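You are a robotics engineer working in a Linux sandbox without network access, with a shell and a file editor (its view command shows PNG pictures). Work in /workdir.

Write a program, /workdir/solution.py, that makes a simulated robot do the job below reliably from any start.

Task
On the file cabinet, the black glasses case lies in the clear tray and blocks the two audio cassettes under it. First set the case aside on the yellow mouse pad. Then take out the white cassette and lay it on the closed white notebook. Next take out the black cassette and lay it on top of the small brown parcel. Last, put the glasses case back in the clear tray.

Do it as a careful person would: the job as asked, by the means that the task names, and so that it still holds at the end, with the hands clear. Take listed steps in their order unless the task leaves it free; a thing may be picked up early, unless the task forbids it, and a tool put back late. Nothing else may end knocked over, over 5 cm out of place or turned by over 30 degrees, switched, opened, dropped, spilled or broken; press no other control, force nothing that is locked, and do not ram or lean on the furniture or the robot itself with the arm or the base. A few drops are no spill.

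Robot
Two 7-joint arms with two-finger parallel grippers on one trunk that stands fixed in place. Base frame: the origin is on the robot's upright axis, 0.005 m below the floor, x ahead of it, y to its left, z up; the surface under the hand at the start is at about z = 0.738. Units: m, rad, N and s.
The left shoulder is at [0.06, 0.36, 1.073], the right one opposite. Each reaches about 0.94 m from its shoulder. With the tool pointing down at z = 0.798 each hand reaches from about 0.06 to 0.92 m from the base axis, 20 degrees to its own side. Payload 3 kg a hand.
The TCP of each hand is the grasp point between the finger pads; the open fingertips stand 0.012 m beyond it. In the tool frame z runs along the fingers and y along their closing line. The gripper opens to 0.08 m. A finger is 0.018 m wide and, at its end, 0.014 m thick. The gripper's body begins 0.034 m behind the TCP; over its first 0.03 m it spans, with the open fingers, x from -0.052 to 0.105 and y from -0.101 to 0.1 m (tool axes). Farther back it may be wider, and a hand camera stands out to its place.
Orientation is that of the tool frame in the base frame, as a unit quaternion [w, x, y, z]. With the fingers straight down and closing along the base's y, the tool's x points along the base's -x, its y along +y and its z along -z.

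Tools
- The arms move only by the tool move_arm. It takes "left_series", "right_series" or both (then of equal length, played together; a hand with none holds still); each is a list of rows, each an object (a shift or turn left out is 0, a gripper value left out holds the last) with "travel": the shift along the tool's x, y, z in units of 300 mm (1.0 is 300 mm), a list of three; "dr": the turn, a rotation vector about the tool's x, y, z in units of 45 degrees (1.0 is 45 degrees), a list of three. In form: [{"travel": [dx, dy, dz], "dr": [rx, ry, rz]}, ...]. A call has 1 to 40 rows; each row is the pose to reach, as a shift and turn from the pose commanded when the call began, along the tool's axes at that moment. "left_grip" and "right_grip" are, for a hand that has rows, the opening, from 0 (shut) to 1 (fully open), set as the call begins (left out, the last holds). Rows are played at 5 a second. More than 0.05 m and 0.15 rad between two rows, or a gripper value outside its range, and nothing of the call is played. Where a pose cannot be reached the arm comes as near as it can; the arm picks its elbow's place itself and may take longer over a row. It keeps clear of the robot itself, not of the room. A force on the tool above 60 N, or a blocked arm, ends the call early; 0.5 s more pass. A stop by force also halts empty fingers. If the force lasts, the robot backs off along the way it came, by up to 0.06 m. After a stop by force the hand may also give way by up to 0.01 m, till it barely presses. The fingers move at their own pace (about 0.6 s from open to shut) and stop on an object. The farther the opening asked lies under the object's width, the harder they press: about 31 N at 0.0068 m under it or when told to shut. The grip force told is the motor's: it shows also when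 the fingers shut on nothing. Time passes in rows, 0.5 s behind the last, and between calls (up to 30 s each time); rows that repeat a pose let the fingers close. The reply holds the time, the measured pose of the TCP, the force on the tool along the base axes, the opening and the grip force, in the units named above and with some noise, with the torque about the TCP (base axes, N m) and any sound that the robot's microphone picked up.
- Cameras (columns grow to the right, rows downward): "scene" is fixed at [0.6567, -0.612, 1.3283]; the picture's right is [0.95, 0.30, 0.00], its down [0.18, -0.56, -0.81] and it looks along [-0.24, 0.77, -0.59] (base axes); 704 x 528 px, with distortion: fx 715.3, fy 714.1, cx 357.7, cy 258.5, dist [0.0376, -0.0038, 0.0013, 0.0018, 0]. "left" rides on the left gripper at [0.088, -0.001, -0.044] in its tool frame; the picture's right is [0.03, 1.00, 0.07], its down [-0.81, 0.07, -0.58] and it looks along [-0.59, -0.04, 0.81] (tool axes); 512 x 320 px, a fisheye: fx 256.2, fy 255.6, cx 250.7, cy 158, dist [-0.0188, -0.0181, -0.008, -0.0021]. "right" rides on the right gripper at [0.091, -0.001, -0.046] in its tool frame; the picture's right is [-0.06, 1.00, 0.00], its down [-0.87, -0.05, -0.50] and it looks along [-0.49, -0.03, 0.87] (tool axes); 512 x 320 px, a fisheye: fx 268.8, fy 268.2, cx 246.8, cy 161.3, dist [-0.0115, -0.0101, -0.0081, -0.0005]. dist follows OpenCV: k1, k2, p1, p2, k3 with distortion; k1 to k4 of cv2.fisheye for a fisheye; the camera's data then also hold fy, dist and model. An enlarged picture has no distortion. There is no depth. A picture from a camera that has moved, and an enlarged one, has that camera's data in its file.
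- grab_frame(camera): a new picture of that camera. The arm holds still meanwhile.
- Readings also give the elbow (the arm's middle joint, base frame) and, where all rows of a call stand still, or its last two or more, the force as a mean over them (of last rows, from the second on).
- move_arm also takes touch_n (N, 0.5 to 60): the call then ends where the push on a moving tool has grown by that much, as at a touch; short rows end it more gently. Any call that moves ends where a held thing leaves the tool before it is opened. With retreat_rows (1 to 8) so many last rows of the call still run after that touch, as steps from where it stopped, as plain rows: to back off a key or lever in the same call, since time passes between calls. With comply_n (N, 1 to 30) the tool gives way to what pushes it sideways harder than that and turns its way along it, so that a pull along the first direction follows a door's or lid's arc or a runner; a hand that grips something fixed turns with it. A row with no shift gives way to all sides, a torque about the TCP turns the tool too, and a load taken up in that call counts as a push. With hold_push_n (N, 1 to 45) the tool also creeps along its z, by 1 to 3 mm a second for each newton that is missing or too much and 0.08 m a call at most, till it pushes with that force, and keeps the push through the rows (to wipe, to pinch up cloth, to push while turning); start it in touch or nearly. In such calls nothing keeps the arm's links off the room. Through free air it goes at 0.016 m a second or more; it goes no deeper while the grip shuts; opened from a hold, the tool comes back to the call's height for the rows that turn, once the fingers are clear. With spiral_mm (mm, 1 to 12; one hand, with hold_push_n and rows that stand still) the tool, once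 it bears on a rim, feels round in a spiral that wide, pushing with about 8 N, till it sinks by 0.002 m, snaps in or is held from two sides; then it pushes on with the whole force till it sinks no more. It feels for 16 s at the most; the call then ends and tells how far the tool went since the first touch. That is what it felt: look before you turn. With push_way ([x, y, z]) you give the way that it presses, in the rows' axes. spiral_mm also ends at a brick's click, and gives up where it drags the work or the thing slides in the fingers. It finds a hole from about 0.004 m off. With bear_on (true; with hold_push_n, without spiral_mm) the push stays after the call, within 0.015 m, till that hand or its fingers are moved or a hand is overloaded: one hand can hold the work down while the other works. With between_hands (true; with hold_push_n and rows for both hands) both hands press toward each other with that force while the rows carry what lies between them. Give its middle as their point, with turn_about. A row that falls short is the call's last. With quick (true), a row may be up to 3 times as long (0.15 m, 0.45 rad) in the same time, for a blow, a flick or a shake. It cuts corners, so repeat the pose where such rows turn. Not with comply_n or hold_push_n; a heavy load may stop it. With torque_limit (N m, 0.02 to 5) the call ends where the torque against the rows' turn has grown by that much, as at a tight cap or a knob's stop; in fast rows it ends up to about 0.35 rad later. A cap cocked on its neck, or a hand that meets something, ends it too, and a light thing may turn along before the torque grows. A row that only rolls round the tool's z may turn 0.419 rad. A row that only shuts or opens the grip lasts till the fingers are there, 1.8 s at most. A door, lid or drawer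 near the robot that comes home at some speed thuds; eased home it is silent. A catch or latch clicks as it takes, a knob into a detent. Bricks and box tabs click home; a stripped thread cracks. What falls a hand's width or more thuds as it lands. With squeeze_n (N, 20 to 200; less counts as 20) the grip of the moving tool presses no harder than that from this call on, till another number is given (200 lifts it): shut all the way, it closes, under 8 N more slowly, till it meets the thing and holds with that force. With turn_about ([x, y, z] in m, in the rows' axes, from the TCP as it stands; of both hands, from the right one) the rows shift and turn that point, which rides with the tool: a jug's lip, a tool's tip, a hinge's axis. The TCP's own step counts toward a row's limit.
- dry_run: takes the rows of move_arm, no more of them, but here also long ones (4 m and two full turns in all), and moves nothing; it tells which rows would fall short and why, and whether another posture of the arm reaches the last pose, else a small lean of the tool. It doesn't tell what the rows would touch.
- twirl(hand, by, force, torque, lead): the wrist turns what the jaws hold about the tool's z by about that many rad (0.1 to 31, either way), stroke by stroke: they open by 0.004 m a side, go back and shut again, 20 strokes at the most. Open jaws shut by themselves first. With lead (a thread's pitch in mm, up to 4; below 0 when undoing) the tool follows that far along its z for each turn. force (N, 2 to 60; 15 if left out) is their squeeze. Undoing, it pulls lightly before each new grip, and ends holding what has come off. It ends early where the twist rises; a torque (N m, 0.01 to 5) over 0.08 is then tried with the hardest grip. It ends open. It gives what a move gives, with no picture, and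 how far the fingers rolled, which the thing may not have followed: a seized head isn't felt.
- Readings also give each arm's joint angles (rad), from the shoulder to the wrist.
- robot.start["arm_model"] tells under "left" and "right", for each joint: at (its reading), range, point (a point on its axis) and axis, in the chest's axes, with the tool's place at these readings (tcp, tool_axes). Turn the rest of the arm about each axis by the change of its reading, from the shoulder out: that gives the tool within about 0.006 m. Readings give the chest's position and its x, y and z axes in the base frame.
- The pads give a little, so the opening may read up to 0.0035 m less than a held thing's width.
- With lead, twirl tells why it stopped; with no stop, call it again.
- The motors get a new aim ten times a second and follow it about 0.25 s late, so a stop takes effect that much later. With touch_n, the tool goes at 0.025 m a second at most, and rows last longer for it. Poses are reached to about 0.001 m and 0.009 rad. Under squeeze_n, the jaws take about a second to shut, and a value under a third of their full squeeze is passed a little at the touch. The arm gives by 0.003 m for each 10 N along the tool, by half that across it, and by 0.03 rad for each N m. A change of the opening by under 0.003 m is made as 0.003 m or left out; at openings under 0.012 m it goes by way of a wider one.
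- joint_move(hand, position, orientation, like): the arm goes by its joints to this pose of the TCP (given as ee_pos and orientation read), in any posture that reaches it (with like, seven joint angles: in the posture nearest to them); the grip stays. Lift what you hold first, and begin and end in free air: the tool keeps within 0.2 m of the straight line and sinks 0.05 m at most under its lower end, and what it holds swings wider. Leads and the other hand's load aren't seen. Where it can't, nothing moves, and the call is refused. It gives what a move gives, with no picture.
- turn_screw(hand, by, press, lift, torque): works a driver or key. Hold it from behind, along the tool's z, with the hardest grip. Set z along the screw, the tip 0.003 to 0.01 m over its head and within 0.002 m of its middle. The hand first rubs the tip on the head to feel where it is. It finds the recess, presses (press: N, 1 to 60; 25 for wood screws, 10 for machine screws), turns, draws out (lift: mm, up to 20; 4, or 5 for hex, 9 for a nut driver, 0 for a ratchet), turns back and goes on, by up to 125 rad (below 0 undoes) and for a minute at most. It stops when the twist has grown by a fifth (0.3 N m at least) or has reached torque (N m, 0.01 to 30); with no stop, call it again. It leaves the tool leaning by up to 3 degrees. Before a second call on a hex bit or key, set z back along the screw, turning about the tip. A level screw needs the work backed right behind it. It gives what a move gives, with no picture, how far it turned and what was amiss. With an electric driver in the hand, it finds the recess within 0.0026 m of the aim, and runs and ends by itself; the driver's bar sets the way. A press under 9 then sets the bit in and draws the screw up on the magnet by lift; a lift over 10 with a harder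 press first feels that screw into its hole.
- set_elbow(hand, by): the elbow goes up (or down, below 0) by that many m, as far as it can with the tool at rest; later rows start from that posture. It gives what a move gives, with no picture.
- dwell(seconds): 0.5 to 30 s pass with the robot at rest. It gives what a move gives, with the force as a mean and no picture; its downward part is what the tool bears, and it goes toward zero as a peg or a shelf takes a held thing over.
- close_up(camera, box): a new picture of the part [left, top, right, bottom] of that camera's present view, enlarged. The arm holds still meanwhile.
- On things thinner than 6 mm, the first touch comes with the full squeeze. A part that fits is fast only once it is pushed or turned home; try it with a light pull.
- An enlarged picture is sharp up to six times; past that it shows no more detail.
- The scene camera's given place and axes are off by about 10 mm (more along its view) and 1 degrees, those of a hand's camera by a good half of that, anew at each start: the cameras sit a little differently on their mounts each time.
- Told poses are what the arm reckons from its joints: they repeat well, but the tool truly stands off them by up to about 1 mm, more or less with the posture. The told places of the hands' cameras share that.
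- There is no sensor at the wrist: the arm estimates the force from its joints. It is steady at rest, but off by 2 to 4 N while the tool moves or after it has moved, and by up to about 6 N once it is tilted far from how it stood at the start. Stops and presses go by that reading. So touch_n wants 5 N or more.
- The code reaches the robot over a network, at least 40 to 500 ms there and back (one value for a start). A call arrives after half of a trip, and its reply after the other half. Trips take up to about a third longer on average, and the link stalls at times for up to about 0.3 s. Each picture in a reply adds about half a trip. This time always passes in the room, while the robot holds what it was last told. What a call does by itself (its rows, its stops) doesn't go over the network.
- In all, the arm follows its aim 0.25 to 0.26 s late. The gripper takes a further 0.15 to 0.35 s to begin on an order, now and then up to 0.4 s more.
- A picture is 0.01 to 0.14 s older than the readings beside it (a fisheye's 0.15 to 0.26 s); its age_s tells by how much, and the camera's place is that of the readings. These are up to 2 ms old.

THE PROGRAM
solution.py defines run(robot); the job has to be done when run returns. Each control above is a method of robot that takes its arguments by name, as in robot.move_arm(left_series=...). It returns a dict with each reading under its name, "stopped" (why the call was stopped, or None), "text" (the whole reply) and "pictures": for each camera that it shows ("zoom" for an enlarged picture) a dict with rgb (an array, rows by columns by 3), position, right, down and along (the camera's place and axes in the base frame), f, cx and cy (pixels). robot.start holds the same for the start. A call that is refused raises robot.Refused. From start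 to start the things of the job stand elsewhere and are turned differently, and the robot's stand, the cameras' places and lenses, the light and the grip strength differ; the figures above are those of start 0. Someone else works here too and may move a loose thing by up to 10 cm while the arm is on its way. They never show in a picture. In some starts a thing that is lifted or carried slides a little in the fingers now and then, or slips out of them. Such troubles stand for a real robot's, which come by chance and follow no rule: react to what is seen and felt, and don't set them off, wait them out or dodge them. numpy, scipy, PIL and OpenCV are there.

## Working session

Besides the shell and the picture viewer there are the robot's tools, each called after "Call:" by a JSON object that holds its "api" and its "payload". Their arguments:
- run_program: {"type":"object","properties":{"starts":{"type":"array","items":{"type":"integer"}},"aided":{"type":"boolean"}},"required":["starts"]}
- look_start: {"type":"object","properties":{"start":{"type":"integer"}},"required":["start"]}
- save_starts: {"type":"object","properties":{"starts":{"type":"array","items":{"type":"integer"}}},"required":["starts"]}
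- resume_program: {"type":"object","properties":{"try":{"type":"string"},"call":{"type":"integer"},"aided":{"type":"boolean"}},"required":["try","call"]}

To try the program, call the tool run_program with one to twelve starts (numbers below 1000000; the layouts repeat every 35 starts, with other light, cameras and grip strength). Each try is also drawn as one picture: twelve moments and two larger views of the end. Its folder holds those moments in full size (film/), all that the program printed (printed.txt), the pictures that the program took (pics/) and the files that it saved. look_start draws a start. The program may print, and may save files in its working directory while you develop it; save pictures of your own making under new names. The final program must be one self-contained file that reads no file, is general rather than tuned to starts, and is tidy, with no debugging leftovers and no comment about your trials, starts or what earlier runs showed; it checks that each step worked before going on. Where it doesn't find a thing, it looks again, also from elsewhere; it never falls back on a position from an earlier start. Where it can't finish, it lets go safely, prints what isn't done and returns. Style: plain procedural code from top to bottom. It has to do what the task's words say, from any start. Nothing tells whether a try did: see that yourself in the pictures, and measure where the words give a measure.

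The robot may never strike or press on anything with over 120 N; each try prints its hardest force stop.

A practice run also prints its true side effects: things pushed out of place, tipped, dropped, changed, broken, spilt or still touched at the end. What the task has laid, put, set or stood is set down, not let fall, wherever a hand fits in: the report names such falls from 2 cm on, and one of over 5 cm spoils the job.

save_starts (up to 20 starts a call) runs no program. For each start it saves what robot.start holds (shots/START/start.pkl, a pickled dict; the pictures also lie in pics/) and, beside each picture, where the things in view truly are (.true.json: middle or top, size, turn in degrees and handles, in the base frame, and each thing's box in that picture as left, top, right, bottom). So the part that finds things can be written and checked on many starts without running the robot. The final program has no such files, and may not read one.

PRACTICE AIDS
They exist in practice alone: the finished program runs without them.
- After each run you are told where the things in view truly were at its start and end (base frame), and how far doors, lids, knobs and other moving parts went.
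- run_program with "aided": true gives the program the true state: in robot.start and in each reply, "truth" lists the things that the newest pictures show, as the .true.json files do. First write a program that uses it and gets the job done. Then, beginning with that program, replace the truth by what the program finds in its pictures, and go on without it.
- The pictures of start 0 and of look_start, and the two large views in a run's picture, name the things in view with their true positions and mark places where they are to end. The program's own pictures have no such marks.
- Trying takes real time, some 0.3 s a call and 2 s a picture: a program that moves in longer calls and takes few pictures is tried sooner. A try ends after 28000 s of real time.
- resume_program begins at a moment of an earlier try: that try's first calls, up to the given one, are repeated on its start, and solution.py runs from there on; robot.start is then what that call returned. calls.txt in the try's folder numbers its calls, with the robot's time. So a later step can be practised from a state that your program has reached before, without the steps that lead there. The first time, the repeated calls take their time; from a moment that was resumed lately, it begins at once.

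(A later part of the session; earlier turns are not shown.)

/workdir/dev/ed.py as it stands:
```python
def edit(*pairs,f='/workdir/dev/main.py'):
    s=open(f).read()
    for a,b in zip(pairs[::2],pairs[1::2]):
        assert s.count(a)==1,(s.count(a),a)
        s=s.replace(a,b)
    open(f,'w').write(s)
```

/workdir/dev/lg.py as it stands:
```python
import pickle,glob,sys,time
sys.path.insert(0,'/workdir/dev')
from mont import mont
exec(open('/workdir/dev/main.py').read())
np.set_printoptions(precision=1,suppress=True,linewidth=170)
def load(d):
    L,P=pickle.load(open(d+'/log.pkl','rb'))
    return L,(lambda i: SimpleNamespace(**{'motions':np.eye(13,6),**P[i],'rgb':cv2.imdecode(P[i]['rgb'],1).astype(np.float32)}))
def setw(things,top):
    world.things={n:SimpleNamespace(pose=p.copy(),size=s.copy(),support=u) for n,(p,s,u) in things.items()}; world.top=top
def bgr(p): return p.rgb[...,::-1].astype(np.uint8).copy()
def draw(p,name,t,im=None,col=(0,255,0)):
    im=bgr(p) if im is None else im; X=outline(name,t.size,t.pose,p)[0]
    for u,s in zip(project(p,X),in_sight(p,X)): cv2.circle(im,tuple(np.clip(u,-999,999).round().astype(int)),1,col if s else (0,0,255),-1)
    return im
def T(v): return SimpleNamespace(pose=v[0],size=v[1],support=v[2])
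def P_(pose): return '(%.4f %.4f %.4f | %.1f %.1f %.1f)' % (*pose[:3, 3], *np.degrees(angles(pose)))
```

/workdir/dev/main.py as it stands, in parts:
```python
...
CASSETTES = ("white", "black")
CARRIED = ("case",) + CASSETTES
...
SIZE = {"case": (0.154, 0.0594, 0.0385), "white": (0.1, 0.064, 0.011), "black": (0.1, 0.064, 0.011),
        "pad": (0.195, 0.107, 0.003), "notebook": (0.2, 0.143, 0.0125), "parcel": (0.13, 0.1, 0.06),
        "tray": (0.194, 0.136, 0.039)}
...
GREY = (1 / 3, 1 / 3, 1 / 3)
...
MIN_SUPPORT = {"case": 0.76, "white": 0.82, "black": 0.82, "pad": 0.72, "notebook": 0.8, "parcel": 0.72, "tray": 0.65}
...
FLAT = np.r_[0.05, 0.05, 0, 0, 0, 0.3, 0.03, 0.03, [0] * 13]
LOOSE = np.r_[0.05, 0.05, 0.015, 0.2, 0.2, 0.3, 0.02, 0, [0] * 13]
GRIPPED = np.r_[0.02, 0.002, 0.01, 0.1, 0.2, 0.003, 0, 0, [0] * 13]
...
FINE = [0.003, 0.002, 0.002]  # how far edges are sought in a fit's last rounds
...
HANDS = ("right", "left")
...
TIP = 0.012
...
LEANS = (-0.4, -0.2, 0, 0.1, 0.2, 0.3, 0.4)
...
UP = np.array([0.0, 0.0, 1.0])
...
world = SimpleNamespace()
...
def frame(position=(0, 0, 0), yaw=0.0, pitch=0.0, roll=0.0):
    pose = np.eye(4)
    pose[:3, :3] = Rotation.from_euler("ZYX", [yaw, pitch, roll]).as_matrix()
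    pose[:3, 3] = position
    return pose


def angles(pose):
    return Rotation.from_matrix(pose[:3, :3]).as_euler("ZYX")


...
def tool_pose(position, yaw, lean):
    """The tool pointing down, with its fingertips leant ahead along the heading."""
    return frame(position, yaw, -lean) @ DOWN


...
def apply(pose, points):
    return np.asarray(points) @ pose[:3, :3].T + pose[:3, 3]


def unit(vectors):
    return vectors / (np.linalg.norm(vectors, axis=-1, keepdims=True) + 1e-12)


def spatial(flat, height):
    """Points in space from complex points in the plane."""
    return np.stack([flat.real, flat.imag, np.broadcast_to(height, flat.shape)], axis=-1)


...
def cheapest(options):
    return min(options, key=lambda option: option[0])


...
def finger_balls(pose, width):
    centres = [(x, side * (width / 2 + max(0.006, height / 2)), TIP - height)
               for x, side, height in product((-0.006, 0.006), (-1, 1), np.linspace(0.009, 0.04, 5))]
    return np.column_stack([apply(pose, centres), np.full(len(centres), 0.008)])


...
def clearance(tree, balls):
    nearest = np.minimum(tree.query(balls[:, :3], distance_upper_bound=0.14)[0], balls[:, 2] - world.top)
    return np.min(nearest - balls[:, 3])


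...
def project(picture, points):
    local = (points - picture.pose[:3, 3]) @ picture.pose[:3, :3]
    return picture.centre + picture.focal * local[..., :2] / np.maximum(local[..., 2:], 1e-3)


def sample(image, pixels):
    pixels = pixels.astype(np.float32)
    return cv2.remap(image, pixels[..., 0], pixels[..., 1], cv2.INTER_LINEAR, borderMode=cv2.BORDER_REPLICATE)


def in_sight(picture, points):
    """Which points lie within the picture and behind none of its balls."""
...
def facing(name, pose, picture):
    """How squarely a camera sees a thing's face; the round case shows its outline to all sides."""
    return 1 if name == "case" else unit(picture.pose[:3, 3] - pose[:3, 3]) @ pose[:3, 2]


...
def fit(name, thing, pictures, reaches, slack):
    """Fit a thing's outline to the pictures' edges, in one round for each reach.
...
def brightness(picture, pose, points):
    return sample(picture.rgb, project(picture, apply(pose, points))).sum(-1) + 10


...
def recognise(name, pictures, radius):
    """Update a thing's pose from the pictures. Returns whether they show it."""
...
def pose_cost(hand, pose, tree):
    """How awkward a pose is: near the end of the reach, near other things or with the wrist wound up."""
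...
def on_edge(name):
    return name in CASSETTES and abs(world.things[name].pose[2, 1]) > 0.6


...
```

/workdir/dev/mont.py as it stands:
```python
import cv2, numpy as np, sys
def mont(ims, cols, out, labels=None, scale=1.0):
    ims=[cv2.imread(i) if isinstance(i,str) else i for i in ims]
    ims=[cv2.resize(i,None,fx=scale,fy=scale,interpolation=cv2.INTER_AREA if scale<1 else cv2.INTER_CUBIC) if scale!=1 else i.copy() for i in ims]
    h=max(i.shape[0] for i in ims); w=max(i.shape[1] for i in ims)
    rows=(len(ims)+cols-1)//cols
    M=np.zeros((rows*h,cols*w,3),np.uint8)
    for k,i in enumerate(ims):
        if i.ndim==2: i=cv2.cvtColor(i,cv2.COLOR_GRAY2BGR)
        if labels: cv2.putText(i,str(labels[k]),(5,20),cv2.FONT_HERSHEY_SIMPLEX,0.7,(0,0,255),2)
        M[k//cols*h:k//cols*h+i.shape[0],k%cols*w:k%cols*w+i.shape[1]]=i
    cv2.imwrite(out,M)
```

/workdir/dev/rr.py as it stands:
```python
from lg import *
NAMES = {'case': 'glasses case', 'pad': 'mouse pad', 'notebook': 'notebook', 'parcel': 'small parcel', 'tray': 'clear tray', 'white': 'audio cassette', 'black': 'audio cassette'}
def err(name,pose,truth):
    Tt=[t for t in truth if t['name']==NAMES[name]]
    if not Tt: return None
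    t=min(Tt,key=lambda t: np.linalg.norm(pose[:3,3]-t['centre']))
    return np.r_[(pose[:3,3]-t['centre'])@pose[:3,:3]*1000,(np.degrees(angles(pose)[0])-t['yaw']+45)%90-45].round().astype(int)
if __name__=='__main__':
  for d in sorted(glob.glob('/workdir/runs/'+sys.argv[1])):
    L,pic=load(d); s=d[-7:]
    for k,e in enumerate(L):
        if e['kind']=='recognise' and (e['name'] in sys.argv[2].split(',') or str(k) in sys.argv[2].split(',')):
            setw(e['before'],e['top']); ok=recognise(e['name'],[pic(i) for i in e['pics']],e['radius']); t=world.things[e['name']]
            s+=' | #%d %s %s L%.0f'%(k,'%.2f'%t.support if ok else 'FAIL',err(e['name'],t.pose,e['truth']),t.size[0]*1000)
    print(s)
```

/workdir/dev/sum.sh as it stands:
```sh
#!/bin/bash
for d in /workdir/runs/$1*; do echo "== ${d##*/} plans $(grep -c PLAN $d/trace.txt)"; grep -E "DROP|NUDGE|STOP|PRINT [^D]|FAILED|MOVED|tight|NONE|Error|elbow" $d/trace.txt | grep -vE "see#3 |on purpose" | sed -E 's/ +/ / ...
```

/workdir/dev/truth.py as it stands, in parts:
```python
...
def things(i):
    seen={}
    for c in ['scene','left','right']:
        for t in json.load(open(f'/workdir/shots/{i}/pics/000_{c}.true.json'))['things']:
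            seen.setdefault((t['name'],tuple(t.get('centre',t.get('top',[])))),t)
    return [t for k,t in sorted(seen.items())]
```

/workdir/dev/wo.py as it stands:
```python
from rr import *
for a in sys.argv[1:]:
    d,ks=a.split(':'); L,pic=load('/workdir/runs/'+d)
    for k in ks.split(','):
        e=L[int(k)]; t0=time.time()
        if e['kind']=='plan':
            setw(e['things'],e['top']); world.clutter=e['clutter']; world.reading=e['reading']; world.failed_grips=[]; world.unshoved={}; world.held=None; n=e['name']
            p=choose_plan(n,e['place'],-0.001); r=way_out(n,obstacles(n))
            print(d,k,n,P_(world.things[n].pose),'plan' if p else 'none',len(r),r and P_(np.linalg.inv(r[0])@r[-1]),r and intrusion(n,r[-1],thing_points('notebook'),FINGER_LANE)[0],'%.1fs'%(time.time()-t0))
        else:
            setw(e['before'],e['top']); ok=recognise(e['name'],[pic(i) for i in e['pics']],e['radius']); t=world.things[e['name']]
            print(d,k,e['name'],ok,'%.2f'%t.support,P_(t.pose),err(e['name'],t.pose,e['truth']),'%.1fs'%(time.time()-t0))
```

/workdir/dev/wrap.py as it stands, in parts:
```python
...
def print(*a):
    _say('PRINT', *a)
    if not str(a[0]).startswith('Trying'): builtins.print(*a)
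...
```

View /workdir/tmp/a.png

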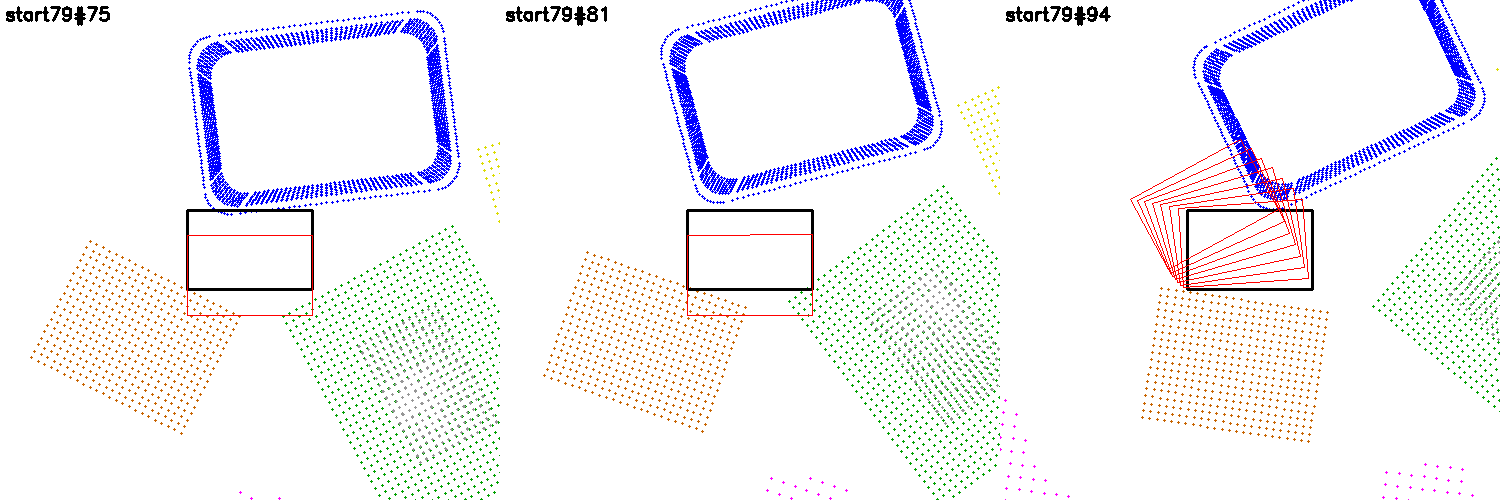

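```bash
cd /workdir/dev && python3 - <<'E'
from ed import edit
edit('''    spot = apply(thing.pose, [0, 0, thing.size[2] / 2])
    if on_edge(name):
        spot -= (thing.size[0] / 2 + 0.035) * unit((way[-1] - way[0])[:3, 3]) + 0.012 * UP
    options = []
    for hand, quarter, lean in product(HANDS, range(4), LEANS):
        touch = tool_pose(spot + TIP * UP, angles(way[0])[0] + quarter * np.pi / 2, lean)
        poses = [pose @ np.linalg.inv(way[0]) @ touch for pose in way]
        spread = 0.066 if quarter % 2 and not on_edge(name) else 0.012
        room = min(0, clearance(tree, np.vstack([finger_balls(pose, spread) for pose in poses])))
        cost = abs(lean) + 10 * abs(touch[:3, 1] @ thing.pose[:3, 2]) - 30 * spread - 500 * room
        options.append((cost + max(pose_cost(hand, pose, tree) for pose in poses), hand, poses, spread))
    cost, hand, poses, spread = cheapest(options)
''','''    cost, hand, poses, spread = best_touch(name, way, tree)
''',
'''    """Slide a thing out of a tight spot. Returns whether there was a way.

    The fingertips drag it by its top or, where it leans on its edge, push it by its end.
    """
''','''    """Slide a thing out of a tight spot. Returns whether there was a way."""
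''',
'''def way_out(name, tree):''','''def best_touch(name, way, tree):
    """The cost, hand, tool poses and opening with which to slide a thing along a way.

    The fingertips drag it by its top or, where it leans on its edge, push it by its end.
    """
    thing = world.things[name]
    spot = apply(thing.pose, [0, 0, thing.size[2] / 2])
    if on_edge(name):
        spot -= (thing.size[0] / 2 + 0.035) * unit((way[-1] - way[0])[:3, 3]) + 0.012 * UP
    options = []
    for hand, quarter, lean in product(HANDS, range(4), LEANS):
        touch = tool_pose(spot + TIP * UP, angles(way[0])[0] + quarter * np.pi / 2, lean)
        poses = [pose @ np.linalg.inv(way[0]) @ touch for pose in way]
        spread = 0.066 if quarter % 2 and not on_edge(name) else 0.012
        room = min(0, clearance(tree, np.vstack([finger_balls(pose, spread) for pose in poses])))
        cost = abs(lean) + 10 * abs(touch[:3, 1] @ thing.pose[:3, 2]) - 30 * spread - 500 * room
        options.append((cost + max(pose_cost(hand, pose, tree) for pose in poses), hand, poses, spread))
    return cheapest(options)


def way_out(name, tree):''',
'''                best, way = cheapest([(best, way), (effort + cost + 100 * push, poses)])
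''','''                cost += effort + 100 * push
                if cost < best and best_touch(name, poses, tree)[0] < np.inf:
                    best, way = cost, poses
''',
# face-down cassettes
'''PLACES = (''','''BACKS = ("white back", "black back")  # how the cassettes look when they lie face down
PLACES = (''',
'''"white": GREY, "black": GREY,
''','''"white": GREY, "black": GREY, "white back": GREY, "black back": -GREY,
''',
'''GREY = (1 / 3, 1 / 3, 1 / 3)''','''GREY = np.full(3, 1 / 3)''',
'''MIN_CONTRAST = {"case": 3, "white": 4, "black": 4, "pad"''','''MIN_CONTRAST = {"case": 3, "white": 4, "black": 4, "white back": 1.5, "black back": 4,
                "pad"''',
'''"black": 0.82, "pad"''','''"black": 0.82, "white back": 0.82, "black back": 0.82,
               "pad"''',
'''    if name in ("pad", "parcel"):
        side''','''    if name in ("pad", "parcel", "black back"):
        side''',
'''np.array([[name not in CASSETTES, 0]] * 3)''','''np.array([[name not in CASSETTES + BACKS, 0]] * 3)''',
'''        size = np.clip(size * (1 + stretch @ step[6:8]), *np.outer((0.91, 1.09), SIZE[name]))
''','''        if stretch.any():
            size = np.clip(size * (1 + stretch @ step[6:8]), *np.outer((0.91, 1.09), SIZE[name]))
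''',
'''    slack = LOOSE if name in CARRIED else FLAT''','''    slack = FLAT if name in PLACES else LOOSE''',
'''    """Whether a match lies inside the cabinet, or is really the other cassette or the writing pad under the tray."""''',
'''    """Whether a match lies inside the cabinet, or is the other cassette, a label or the writing pad under the tray."""''',
'''    if name in CASSETTES:
        spots = np.array([[-0.043 - 0.025j, 0.043 - 0.025j], [-0.038, 0.038]])
        picture = max(pictures, key=lambda view: in_sight(view, thing.pose[:3, 3]) * facing(name, thing.pose, view))
''','''    picture = max(pictures, key=lambda view: in_sight(view, thing.pose[:3, 3]) * facing(name, thing.pose, view))
    if name in BACKS:
        spots = np.linspace(-0.04, 0.04, 40) + 1j * np.linspace(-0.022, 0.022, 20)[:, None]
        dark, light = np.percentile(brightness(picture, thing.pose, spatial(spots, thing.size[2] / 2)), (5, 95))
        return dark < 0.75 * light
    if name in CASSETTES:
        spots = np.array([[-0.043 - 0.025j, 0.043 - 0.025j], [-0.038, 0.038]])
''',
'''    thing = detect(name, known, pictures, radius)
    for level, pitch, roll in LIES if name in CARRIED else ():
        if thing.support < MIN_SUPPORT[name] + 0.1:
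            pose = frame([*known.pose[:2, 3], world.top + known.size[2] / 2 + level], angles(known.pose)[0], pitch, roll)
            thing = max(thing, detect(name, altered(known, pose=pose), pictures, radius), key=lambda match: match.support)
    if thing.support < MIN_SUPPORT[name]:
        return False
    world.things[name] = thing
    return True
''','''    fallen = [frame([*known.pose[:2, 3], world.top + known.size[2] / 2 + level], angles(known.pose)[0], pitch, roll)
              for level, pitch, roll in LIES if name in CARRIED]
    for look in (name, name + " back") if name in CASSETTES else (name,):
        thing = altered(known, support=0)
        for pose in [known.pose] + fallen:
            if thing.support < MIN_SUPPORT[look] + 0.1:
                thing = best_fit([thing, detect(look, altered(known, pose=pose), pictures, radius)])
        if thing.support > MIN_SUPPORT[look]:
            world.things[name] = thing
            return True
    return False
''',
'''def altered(''','''def best_fit(fits):
    return max(fits, key=lambda thing: thing.support)


def altered(''',
'''    best = max(fits, key=lambda thing: thing.support)
    if name == "case"''','''    best = best_fit(fits)
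    if name == "case"''',
'''    seen = max((fit(name, guess, pictures, [0.006, 0.004] + FINE, GRIPPED)[0] for guess in guesses),
               key=lambda match: match.support)
''','''    seen = best_fit(fit(name, guess, pictures, [0.006, 0.004] + FINE, GRIPPED)[0] for guess in guesses)
''')
E
python3 wo.py 026_start79:94
cat > fd.py <<'E'
from rr import *
od=detect; best={}
def detect(name,*a):
    t=od(name,*a); best[name]=max(best.get(name,0),t.support); return t
ims=[];lab=[]
for d in sorted(sum((glob.glob('/workdir/runs/'+a) for a in sys.argv[1:]),[])):
    L,pic=load(d); n=0
    for k,e in enumerate(L):
        if e['kind']=='recognise' and e['name'] in CASSETTES and not e['ok'] and e['radius']<0.3 and n<3:
            n+=1; best.clear(); t0=time.time(); setw(e['before'],e['top']); P=[pic(i) for i in e['pics']]; ok=recognise(e['name'],P,e['radius']); t=world.things[e['name']]
            print(d[-11:],k,e['name'],ok,{a:round(float(b),2) for a,b in best.items()},P_(t.pose),err(e['name'],t.pose,e['truth']),'%.0fs'%(time.time()-t0))
            ims.append(draw(P[0],e['name']+' back',t)); lab.append(d[-11:].replace('start','')+'#%d'%k)
mont(ims,6,'/workdir/tmp/a.png',lab,0.55)
E
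python3 fd.py '026*' '023*' '017*'
```

```text
017_start50 67 white False {} (0.8114 -0.2204 0.7627 | -139.7 -0.3 -0.2) [  73 -254  738   24] 3s
017_start50 68 white False {} (0.8114 -0.2204 0.7627 | -139.7 -0.3 -0.2) [  73 -254  738   24] 5s
017_start50 69 white False {} (0.8114 -0.2204 0.7627 | -139.7 -0.3 -0.2) [  73 -254  738   24] 5s
023_start70 112 black True {} (0.6851 -0.0336 0.7502 | -143.5 -1.1 -0.5) [ 0  0 -2  1] 2s
023_start70 113 black True {} (0.6851 -0.0333 0.7502 | -143.5 -1.0 -0.6) [ 0  0 -2  0] 2s
023_start70 114 black True {} (0.6855 -0.0353 0.7494 | -143.7 -1.2 -2.8) [ 0  1 -3  0] 4s
023_start73 74 black False {} (0.8120 0.1708 0.7953 | -151.2 -0.1 -0.4) [-1  0 -2  0] 4s
023_start76 39 white False {} (0.8232 -0.0192 0.8119 | -133.3 0.0 0.0) [-2  1 35  0] 3s
026_start74 69 black False {} (0.7135 0.0261 0.8147 | -136.6 0.0 0.0) [-128   92   74   12] 4s
026_start74 70 black True {} (0.7576 -0.0030 0.7272 | -135.6 -0.3 -2.4) [-124 -111  -14    0] 4s
026_start74 71 black True {} (0.7579 -0.0030 0.7270 | -135.7 -0.9 -1.9) [-124 -111  -12    0] 4s
026_start75 83 white False {} (0.6764 0.0627 0.7599 | -89.1 -0.1 -0.2) [0 0 0 0] 4sTraceback (most recent call last):
  File "/workdir/dev/wo.py", line 9, in <module>
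    print(d,k,n,P_(world.things[n].pose),'plan' if p else 'none',len(r),r and P_(np.linalg.inv(r[0])@r[-1]),r and intrusion(n,r[-1],thing_points('notebook'),FINGER_LANE)[0],'%.1fs'%(time.time()-t0))
                                                                                                                                                             ^^^^^^^^^^^
NameError: name 'FINGER_LANE' is not defined
```

View /workdir/tmp/a.png

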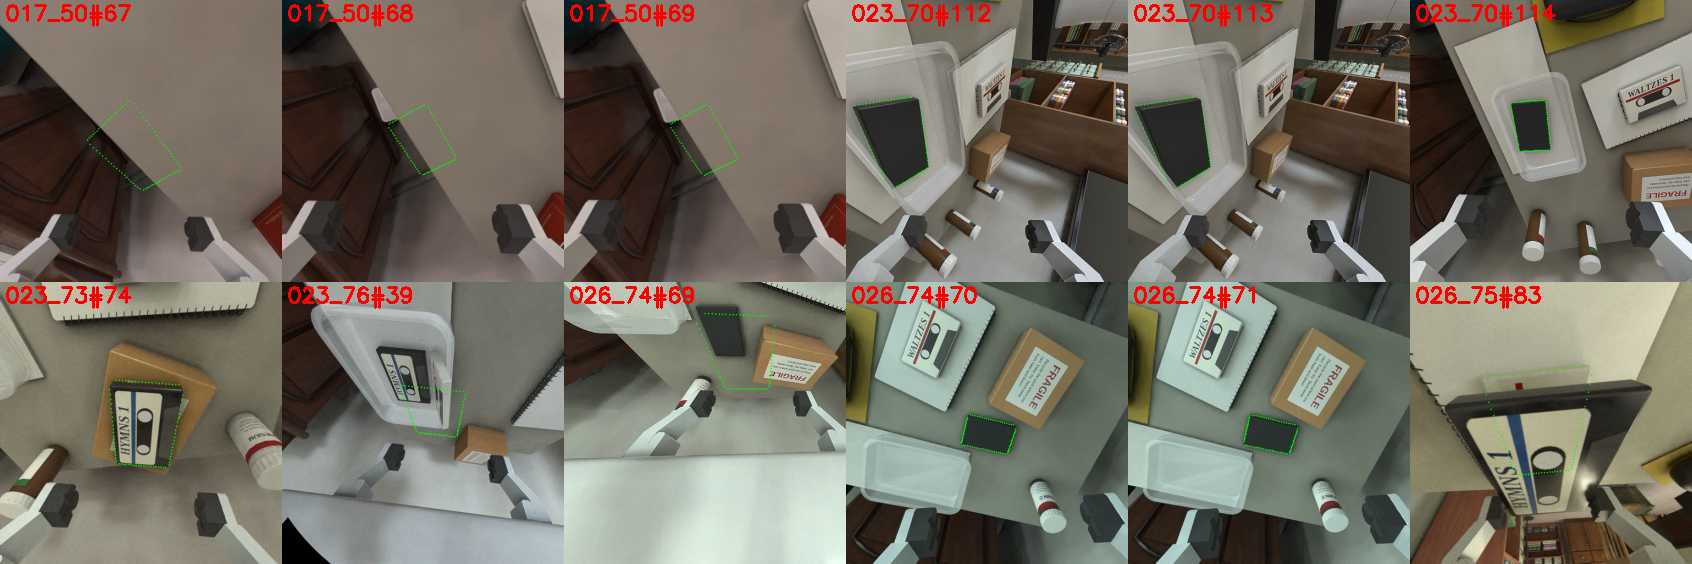

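```bash
cd /workdir/dev && python3 tv.py 026_start79:94 && cp main.py main_v6.py && cat main.py wrap.py > ../solution.py
```

```text
026_start79 94 black (0.8004 0.1068 0.7380 | -173.0 -1.4 4.2) top 0.7278 none 8 (-0.0343 0.0198 0.0000 | 28.6 0.0 0.0) 3.5s
```

Call:
{"api": "run_program", "payload": {"starts": [73,77,78,85,86,87,88,89], "aided": true}}

```text
start 73: the program ran to its end; ended at 458 s after 339 calls; force stops 0; side effects: none; picture: runs/033_start73/film.png
truly, at the start (base frame, m): glasses case middle [0.826, -0.072, 0.782], turned -137.0 degrees; mouse pad middle [0.479, -0.029, 0.733], turned -88.0 degrees; audio cassette middle [0.826, -0.071, 0.756], turned -137.0 degrees; notebook middle [0.668, 0.078, 0.737], turned -145.0 degrees; audio cassette middle [0.826, -0.071, 0.745], turned -137.0 degrees; small parcel middle [0.812, 0.17, 0.761], turned -166.0 degrees; clear tray middle [0.827, -0.07, 0.756], turned -47.0 degrees; succulent middle [0.61, -0.257, 0.784], turned -167.0 degrees; writing pad middle [0.799, -0.115, 0.733], turned -47.0 degrees; supplement bottle middle [0.764, 0.304, 0.778], turned -63.0 degrees
truly, at the end (base frame, m): glasses case middle [0.836, -0.074, 0.76], turned -139.0 degrees; mouse pad middle [0.479, -0.029, 0.733], turned -88.0 degrees; audio cassette middle [0.666, 0.077, 0.749], turned -145.0 degrees; notebook middle [0.668, 0.078, 0.737], turned -145.0 degrees; audio cassette middle [0.812, 0.17, 0.797], turned 104.0 degrees; small parcel middle [0.812, 0.17, 0.761], turned -166.0 degrees; clear tray middle [0.827, -0.07, 0.756], turned -47.0 degrees; fabric bundle middle [0.356, 0.693, 1.154], turned -49.0 degrees; fabric bundle middle [0.355, 0.695, 1.134], turned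 -45.0 degrees; fabric bundle middle [0.355, 0.695, 1.114], turned -47.0 degrees
Done: the cassettes lie on the notebook and the parcel, and the glasses case is back in the tray.

start 77: the program ran to its end; ended at 379 s after 284 calls; force stops 0; side effects: none; picture: runs/033_start77/film.png
truly, at the start (base frame, m): glasses case middle [0.754, -0.06, 0.777], turned -131.0 degrees; mouse pad middle [0.508, -0.086, 0.731], turned -41.0 degrees; audio cassette middle [0.755, -0.06, 0.753], turned -131.0 degrees; notebook middle [0.556, 0.066, 0.736], turned -135.0 degrees; audio cassette middle [0.755, -0.06, 0.742], turned -131.0 degrees; small parcel middle [0.659, 0.201, 0.759], turned -60.0 degrees; clear tray middle [0.753, -0.064, 0.752], turned -41.0 degrees; supplement bottle middle [0.701, 0.359, 0.782], turned 174.0 degrees; writing pad middle [0.732, -0.107, 0.731], turned -41.0 degrees
truly, at the end (base frame, m): glasses case middle [0.755, -0.066, 0.755], turned -131.0 degrees; mouse pad middle [0.508, -0.086, 0.731], turned -41.0 degrees; audio cassette middle [0.554, 0.065, 0.747], turned 135.0 degrees; notebook middle [0.556, 0.066, 0.736], turned -135.0 degrees; audio cassette middle [0.66, 0.201, 0.795], turned -150.0 degrees; small parcel middle [0.659, 0.201, 0.759], turned -60.0 degrees; clear tray middle [0.752, -0.061, 0.752], turned -40.0 degrees; fabric bundle middle [0.268, 0.723, 1.152], turned -43.0 degrees; fabric bundle middle [0.268, 0.725, 1.132], turned -39.0 degrees; fabric bundle middle [0.267, 0.725, 1.112], turned -41.0 degrees
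Done: the cassettes lie on the notebook and the parcel, and the glasses case is back in the tray.

start 78: the program ran to its end; ended at 549 s after 317 calls; force stops 0; side effects: none; picture: runs/033_start78/film.png
truly, at the start (base frame, m): glasses case middle [0.772, -0.089, 0.776], turned -135.0 degrees; mouse pad middle [0.524, -0.098, 0.729], turned -45.0 degrees; audio cassette middle [0.772, -0.089, 0.751], turned -135.0 degrees; notebook middle [0.603, 0.046, 0.733], turned -132.0 degrees; audio cassette middle [0.772, -0.089, 0.74], turned -135.0 degrees; small parcel middle [0.715, 0.182, 0.757], turned -33.0 degrees; clear tray middle [0.771, -0.09, 0.751], turned -45.0 degrees; writing pad middle [0.746, -0.134, 0.729], turned -45.0 degrees
truly, at the end (base frame, m): glasses case middle [0.776, -0.097, 0.754], turned -135.0 degrees; mouse pad middle [0.524, -0.098, 0.729], turned -45.0 degrees; audio cassette middle [0.601, 0.045, 0.745], turned 138.0 degrees; notebook middle [0.603, 0.047, 0.733], turned -132.0 degrees; audio cassette middle [0.716, 0.182, 0.793], turned 147.0 degrees; small parcel middle [0.715, 0.182, 0.757], turned -33.0 degrees; clear tray middle [0.771, -0.09, 0.751], turned -45.0 degrees; fabric bundle middle [0.342, 0.726, 1.15], turned -47.0 degrees; fabric bundle middle [0.342, 0.728, 1.13], turned -43.0 degrees; fabric bundle middle [0.341, 0.728, 1.11], turned -45.0 degrees
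Done: the cassettes lie on the notebook and the parcel, and the glasses case is back in the tray.

start 85: the program ran to its end; ended at 411 s after 284 calls; force stops 0; side effects: none; picture: runs/033_start85/film.png
truly, at the start (base frame, m): glasses case middle [0.752, -0.175, 0.787], turned -140.0 degrees; mouse pad middle [0.505, -0.163, 0.74], turned -50.0 degrees; audio cassette middle [0.752, -0.175, 0.763], turned -140.0 degrees; notebook middle [0.593, -0.014, 0.745], turned -134.0 degrees; audio cassette middle [0.752, -0.175, 0.752], turned -140.0 degrees; small parcel middle [0.72, 0.112, 0.768], turned -52.0 degrees; clear tray middle [0.751, -0.177, 0.762], turned -50.0 degrees; writing pad middle [0.723, -0.218, 0.74], turned -50.0 degrees; paperback middle [0.935, 0.058, 0.822], turned -91.0 degrees
truly, at the end (base frame, m): glasses case middle [0.753, -0.181, 0.765], turned -139.0 degrees; mouse pad middle [0.505, -0.163, 0.74], turned -50.0 degrees; audio cassette middle [0.591, -0.015, 0.757], turned 136.0 degrees; notebook middle [0.594, -0.013, 0.745], turned -134.0 degrees; audio cassette middle [0.721, 0.113, 0.804], turned -143.0 degrees; small parcel middle [0.72, 0.112, 0.768], turned -52.0 degrees; clear tray middle [0.751, -0.176, 0.762], turned -49.0 degrees; fabric bundle middle [0.393, 0.674, 1.161], turned -51.0 degrees; fabric bundle middle [0.393, 0.676, 1.141], turned -48.0 degrees; fabric bundle middle [0.393, 0.676, 1.121], turned -50.0 degrees
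Done: the cassettes lie on the notebook and the parcel, and the glasses case is back in the tray.

start 86: the program ran to its end; ended at 403 s after 313 calls; force stops 0; side effects: none; picture: runs/033_start86/film.png
truly, at the start (base frame, m): glasses case middle [0.868, -0.103, 0.786], turned -138.0 degrees; mouse pad middle [0.57, -0.109, 0.737], turned 6.0 degrees; audio cassette middle [0.869, -0.103, 0.76], turned -138.0 degrees; notebook middle [0.707, 0.048, 0.742], turned -135.0 degrees; audio cassette middle [0.869, -0.103, 0.749], turned -138.0 degrees; small parcel middle [0.818, 0.206, 0.766], turned -17.0 degrees; clear tray middle [0.869, -0.102, 0.76], turned -48.0 degrees; supplement bottle middle [0.69, -0.308, 0.789], turned 65.0 degrees; supplement bottle middle [0.926, 0.086, 0.789], turned -138.0 degrees
truly, at the end (base frame, m): glasses case middle [0.873, -0.102, 0.764], turned -138.0 degrees; mouse pad middle [0.57, -0.109, 0.737], turned 6.0 degrees; audio cassette middle [0.703, 0.047, 0.753], turned 135.0 degrees; notebook middle [0.707, 0.048, 0.742], turned -135.0 degrees; audio cassette middle [0.818, 0.205, 0.801], turned 164.0 degrees; small parcel middle [0.818, 0.206, 0.766], turned -17.0 degrees; clear tray middle [0.869, -0.102, 0.76], turned -48.0 degrees; fabric bundle middle [0.424, 0.68, 1.159], turned -50.0 degrees; fabric bundle middle [0.424, 0.682, 1.139], turned -47.0 degrees; fabric bundle middle [0.424, 0.682, 1.119], turned -48.0 degrees
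Done: the cassettes lie on the notebook and the parcel, and the glasses case is back in the tray.

start 87: the program ran to its end; ended at 450 s after 315 calls; force stops 0; side effects: none; picture: runs/033_start87/film.png
truly, at the start (base frame, m): glasses case middle [0.654, -0.181, 0.787], turned -175.0 degrees; mouse pad middle [0.46, -0.028, 0.74], turned -85.0 degrees; audio cassette middle [0.654, -0.181, 0.763], turned -175.0 degrees; notebook middle [0.618, 0.042, 0.745], turned -178.0 degrees; audio cassette middle [0.654, -0.181, 0.752], turned -175.0 degrees; small parcel middle [0.773, 0.082, 0.769], turned -86.0 degrees; clear tray middle [0.652, -0.182, 0.762], turned -85.0 degrees; writing pad middle [0.606, -0.199, 0.741], turned -85.0 degrees
truly, at the end (base frame, m): glasses case middle [0.651, -0.19, 0.765], turned -175.0 degrees; mouse pad middle [0.46, -0.028, 0.74], turned -85.0 degrees; audio cassette middle [0.614, 0.043, 0.756], turned -87.0 degrees; notebook middle [0.618, 0.043, 0.745], turned -178.0 degrees; audio cassette middle [0.772, 0.082, 0.804], turned 94.0 degrees; small parcel middle [0.773, 0.081, 0.769], turned -86.0 degrees; clear tray middle [0.652, -0.182, 0.762], turned -85.0 degrees
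Done: the cassettes lie on the notebook and the parcel, and the glasses case is back in the tray.

start 88: the program ran to its end; ended at 404 s after 287 calls; force stops 0; side effects: none; picture: runs/033_start88/film.png
truly, at the start (base frame, m): glasses case middle [0.721, -0.012, 0.78], turned -131.0 degrees; mouse pad middle [0.474, -0.035, 0.733], turned -41.0 degrees; audio cassette middle [0.721, -0.012, 0.755], turned -131.0 degrees; notebook middle [0.53, 0.129, 0.738], turned -137.0 degrees; audio cassette middle [0.721, -0.012, 0.744], turned -131.0 degrees; small parcel middle [0.627, 0.255, 0.761], turned -46.0 degrees; clear tray middle [0.72, -0.014, 0.754], turned -41.0 degrees; writing pad middle [0.698, -0.058, 0.733], turned -41.0 degrees; supplement bottle middle [0.795, 0.182, 0.778], turned 104.0 degrees
truly, at the end (base frame, m): glasses case middle [0.724, -0.019, 0.758], turned -131.0 degrees; mouse pad middle [0.474, -0.035, 0.733], turned -41.0 degrees; audio cassette middle [0.527, 0.128, 0.75], turned -137.0 degrees; notebook middle [0.53, 0.13, 0.738], turned -137.0 degrees; audio cassette middle [0.629, 0.254, 0.797], turned 134.0 degrees; small parcel middle [0.63, 0.255, 0.761], turned -46.0 degrees; clear tray middle [0.72, -0.014, 0.754], turned -41.0 degrees
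Done: the cassettes lie on the notebook and the parcel, and the glasses case is back in the tray.

start 89: the program ran to its end; ended at 366 s after 287 calls; force stops 0; side effects: none; picture: runs/033_start89/film.png
truly, at the start (base frame, m): glasses case middle [0.703, -0.094, 0.791], turned -139.0 degrees; mouse pad middle [0.442, -0.076, 0.744], turned 150.0 degrees; audio cassette middle [0.703, -0.094, 0.767], turned -139.0 degrees; notebook middle [0.578, 0.102, 0.749], turned 112.0 degrees; audio cassette middle [0.703, -0.094, 0.756], turned -139.0 degrees; small parcel middle [0.805, 0.248, 0.772], turned 124.0 degrees; clear tray middle [0.702, -0.095, 0.766], turned -49.0 degrees; writing pad middle [0.674, -0.137, 0.744], turned -49.0 degrees; supplement bottle middle [0.916, 0.048, 0.789], turned 163.0 degrees
truly, at the end (base frame, m): glasses case middle [0.703, -0.097, 0.77], turned -139.0 degrees; mouse pad middle [0.442, -0.076, 0.744], turned 150.0 degrees; audio cassette middle [0.577, 0.105, 0.76], turned -158.0 degrees; notebook middle [0.578, 0.102, 0.749], turned 112.0 degrees; audio cassette middle [0.806, 0.247, 0.808], turned 123.0 degrees; small parcel middle [0.805, 0.248, 0.772], turned 124.0 degrees; clear tray middle [0.703, -0.095, 0.766], turned -49.0 degrees; fabric bundle middle [0.365, 0.717, 1.165], turned -51.0 degrees; fabric bundle middle [0.365, 0.719, 1.145], turned -47.0 degrees; fabric bundle middle [0.364, 0.719, 1.125], turned -49.0 degrees
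Done: the cassettes lie on the notebook and the parcel, and the glasses case is back in the tray.
```

```bash
cd /workdir/dev && ./sum.sh 033 14; for d in ../runs/033*; do echo "${d##*t} $(grep ' grip ' $d/trace.txt | grep -v 'of 0.0640' | awk '{printf "%+.0f ",1000*($3-$5)}') | $(grep PLAN $d/trace.txt | awk '{printf "%s>%s ",$3,$4}') $(grep cpu $d/trace.txt | cut -c8-16)"; done
```

```text
== 033_start73 plans 6
 325.8 STOP call 233  5 (left hand): the held thing left the tool; the comman []
 327.7  black cassette again:  5 (left hand): the held thing left the tool; the commanded pose is now the measured one
 333.2 see#52 black 0.94 (0.6689 0.0778 0.7612 | -143.3 -0.8 0.5) MOVED 0.060 ERR [0 0 1] yaw -0 tilt 0
== 033_start77 plans 4
 57.0 elbow [0.033, 0.314, 0.515] None
 60.4 elbow [-0.175, -0.056, 0.534] None
== 033_start78 plans 5
 366.8 see#43 white FAILED (0.6016 0.0439 0.7447 | 137.9 0.3 -0.1) ERR [-1 0 0] yaw -0 tilt 0
== 033_start85 plans 4
== 033_start86 plans 5
== 033_start87 plans 5
 232.4 STOP call 155  11 (right hand): the held thing left the tool; the comm []
 235.5  white cassette again:  11 (right hand): the held thing left the tool; the commanded pose is now the measured one
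 240.8 see#30 white 0.99 (0.6337 -0.0663 0.7538 | -139.6 6.3 -8.3) MOVED 0.061 ERR [ 0 -1 0] yaw 0 tilt 10
 416.1 see#63 tray FAILED (0.6505 -0.1827 0.7623 | 5.0 0.0 0.0) ERR [-2 -1 0] yaw 0 tilt 0
== 033_start88 plans 4
== 033_start89 plans 4
 41.5 elbow [0.33, -0.143, 0.539] None
 49.6 elbow [0.11, 0.106, 0.517] None
73 +8 +9  | case>pad white>notebook black>white black>parcel black>parcel case>tray  cpu 58.04
77 +8 +8  | case>pad white>notebook black>parcel case>tray  cpu 51.83
78 +8 +7  | case>pad white>notebook black>white black>parcel case>tray  cpu 59.63
85 +8 +8  | case>pad white>notebook black>parcel case>tray  cpu 52.90
86 +6 +7  | case>pad white>notebook black>white black>parcel case>tray  cpu 55.35
87 +9 +9  | case>pad white>notebook white>notebook black>parcel case>tray  cpu 54.75
88 +7 +8  | case>pad white>notebook black>parcel case>tray  cpu 53.03
89 +6 +6  | case>pad white>notebook black>parcel case>tray  cpu 53.24
```

```bash
cd /workdir/dev && cat > fw.py <<'E'
from rr import *
import lg
od=lg.detect; best={}
def det(name,*a):
    t=od(name,*a); best[name]=max(best.get(name,0),t.support); return t
lg.detect=det
ims=[];lab=[]
for d in sorted(sum((glob.glob('/workdir/runs/'+a) for a in sys.argv[1:]),[])):
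    L,pic=load(d)
    for k,e in enumerate(L):
        if e['kind']=='recognise' and e['name']=='white' and e['ok']:
            t0=T(e['after']['white']); P=[pic(i) for i in e['pics']]
            for p in P:
                q=project(p,apply(t0.pose,np.array([[1,1,1],[1,-1,1],[-1,-1,1],[-1,1,1]])*[0.048,0.0315,0.0055]))
                col=np.median(sample(p.rgb,project(p,apply(t0.pose,[[[-0.043,-0.025,0.0055],[0.043,-0.025,0.0055],[0.04,0,0.0055]]])))[0],axis=0)
                cv2.fillConvexPoly(p.rgb,q.round().astype(np.int32),col.tolist())
            best.clear(); setw(e['before'],e['top']); ok=recognise('white',P,e['radius']); t=world.things['white']
            print(d[-11:],k,ok,[round(float(b),2) for b in best.values()],'h %.3f'%(t0.pose[2,3]-e['top']),err('white',t.pose,e['truth']) if ok else '')
            ims.append(draw(P[0],'white back',t)); lab.append(d[-11:].replace('start','')+'#%d'%k)
mont(ims[:18],6,'/workdir/tmp/a.png',lab,0.5)
E
python3 fw.py 033_start87 026_start75
for n in case white black pad notebook parcel tray; do echo "$n: $(grep -hE "see#[0-9]+ $n " ../runs/033*/trace.txt | awk '{print $4}' | sort | head -6 | tr '\n' ' ')"; done
```

```text
026_start75 30 True [0.48, 0.98] h 0.024 [-2  0  1  0]
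026_start75 36 True [0.48, 0.96] h 0.024 [3 0 2 0]
026_start75 37 True [0.68, 0.96] h 0.006 [3 0 1 0]
026_start75 43 True [0.56, 0.98] h 0.005 [ 1  1 -1  0]
026_start75 49 True [0.39, 0.98] h 0.005 [2 0 0 0]
026_start75 52 True [0.51, 0.99] h 0.018 [ 0  0 -1  0]
026_start75 84 True [0.42, 0.98] h 0.018 [ 1  0 -1  0]
026_start75 117 True [0.34, 0.99] h 0.018 [ 1  1 -1  0]
033_start87 23 True [0.5, 0.96] h 0.023 [-1  0 -1  0]
033_start87 29 True [0.49, 0.97] h 0.023 [ 2  0 -1  0]
033_start87 30 True [0.71, 0.94] h 0.015 [ 0 -1 -4  0]
033_start87 36 True [0.74, 0.97] h 0.015 [ 0  0 -1  0]
033_start87 39 True [0.5, 0.98] h 0.017 [ 0  0 -1 -1]
033_start87 68 True [0.48, 0.98] h 0.017 [ 0  1 -1  0]
case: 0.93 0.93 0.93 0.93 0.94 0.94 
white: 0.95 0.98 0.98 0.98 0.99 0.99 
black: 0.94 0.94 0.94 0.94 0.95 0.97 
pad: 0.91 0.92 0.92 0.93 0.93 0.93 
notebook: 0.92 0.92 0.92 0.93 0.93 0.93 
parcel: 0.79 0.84 0.85 0.85 0.85 0.86 
tray: 0.72 0.73 0.74 0.74 0.76 0.76 
```

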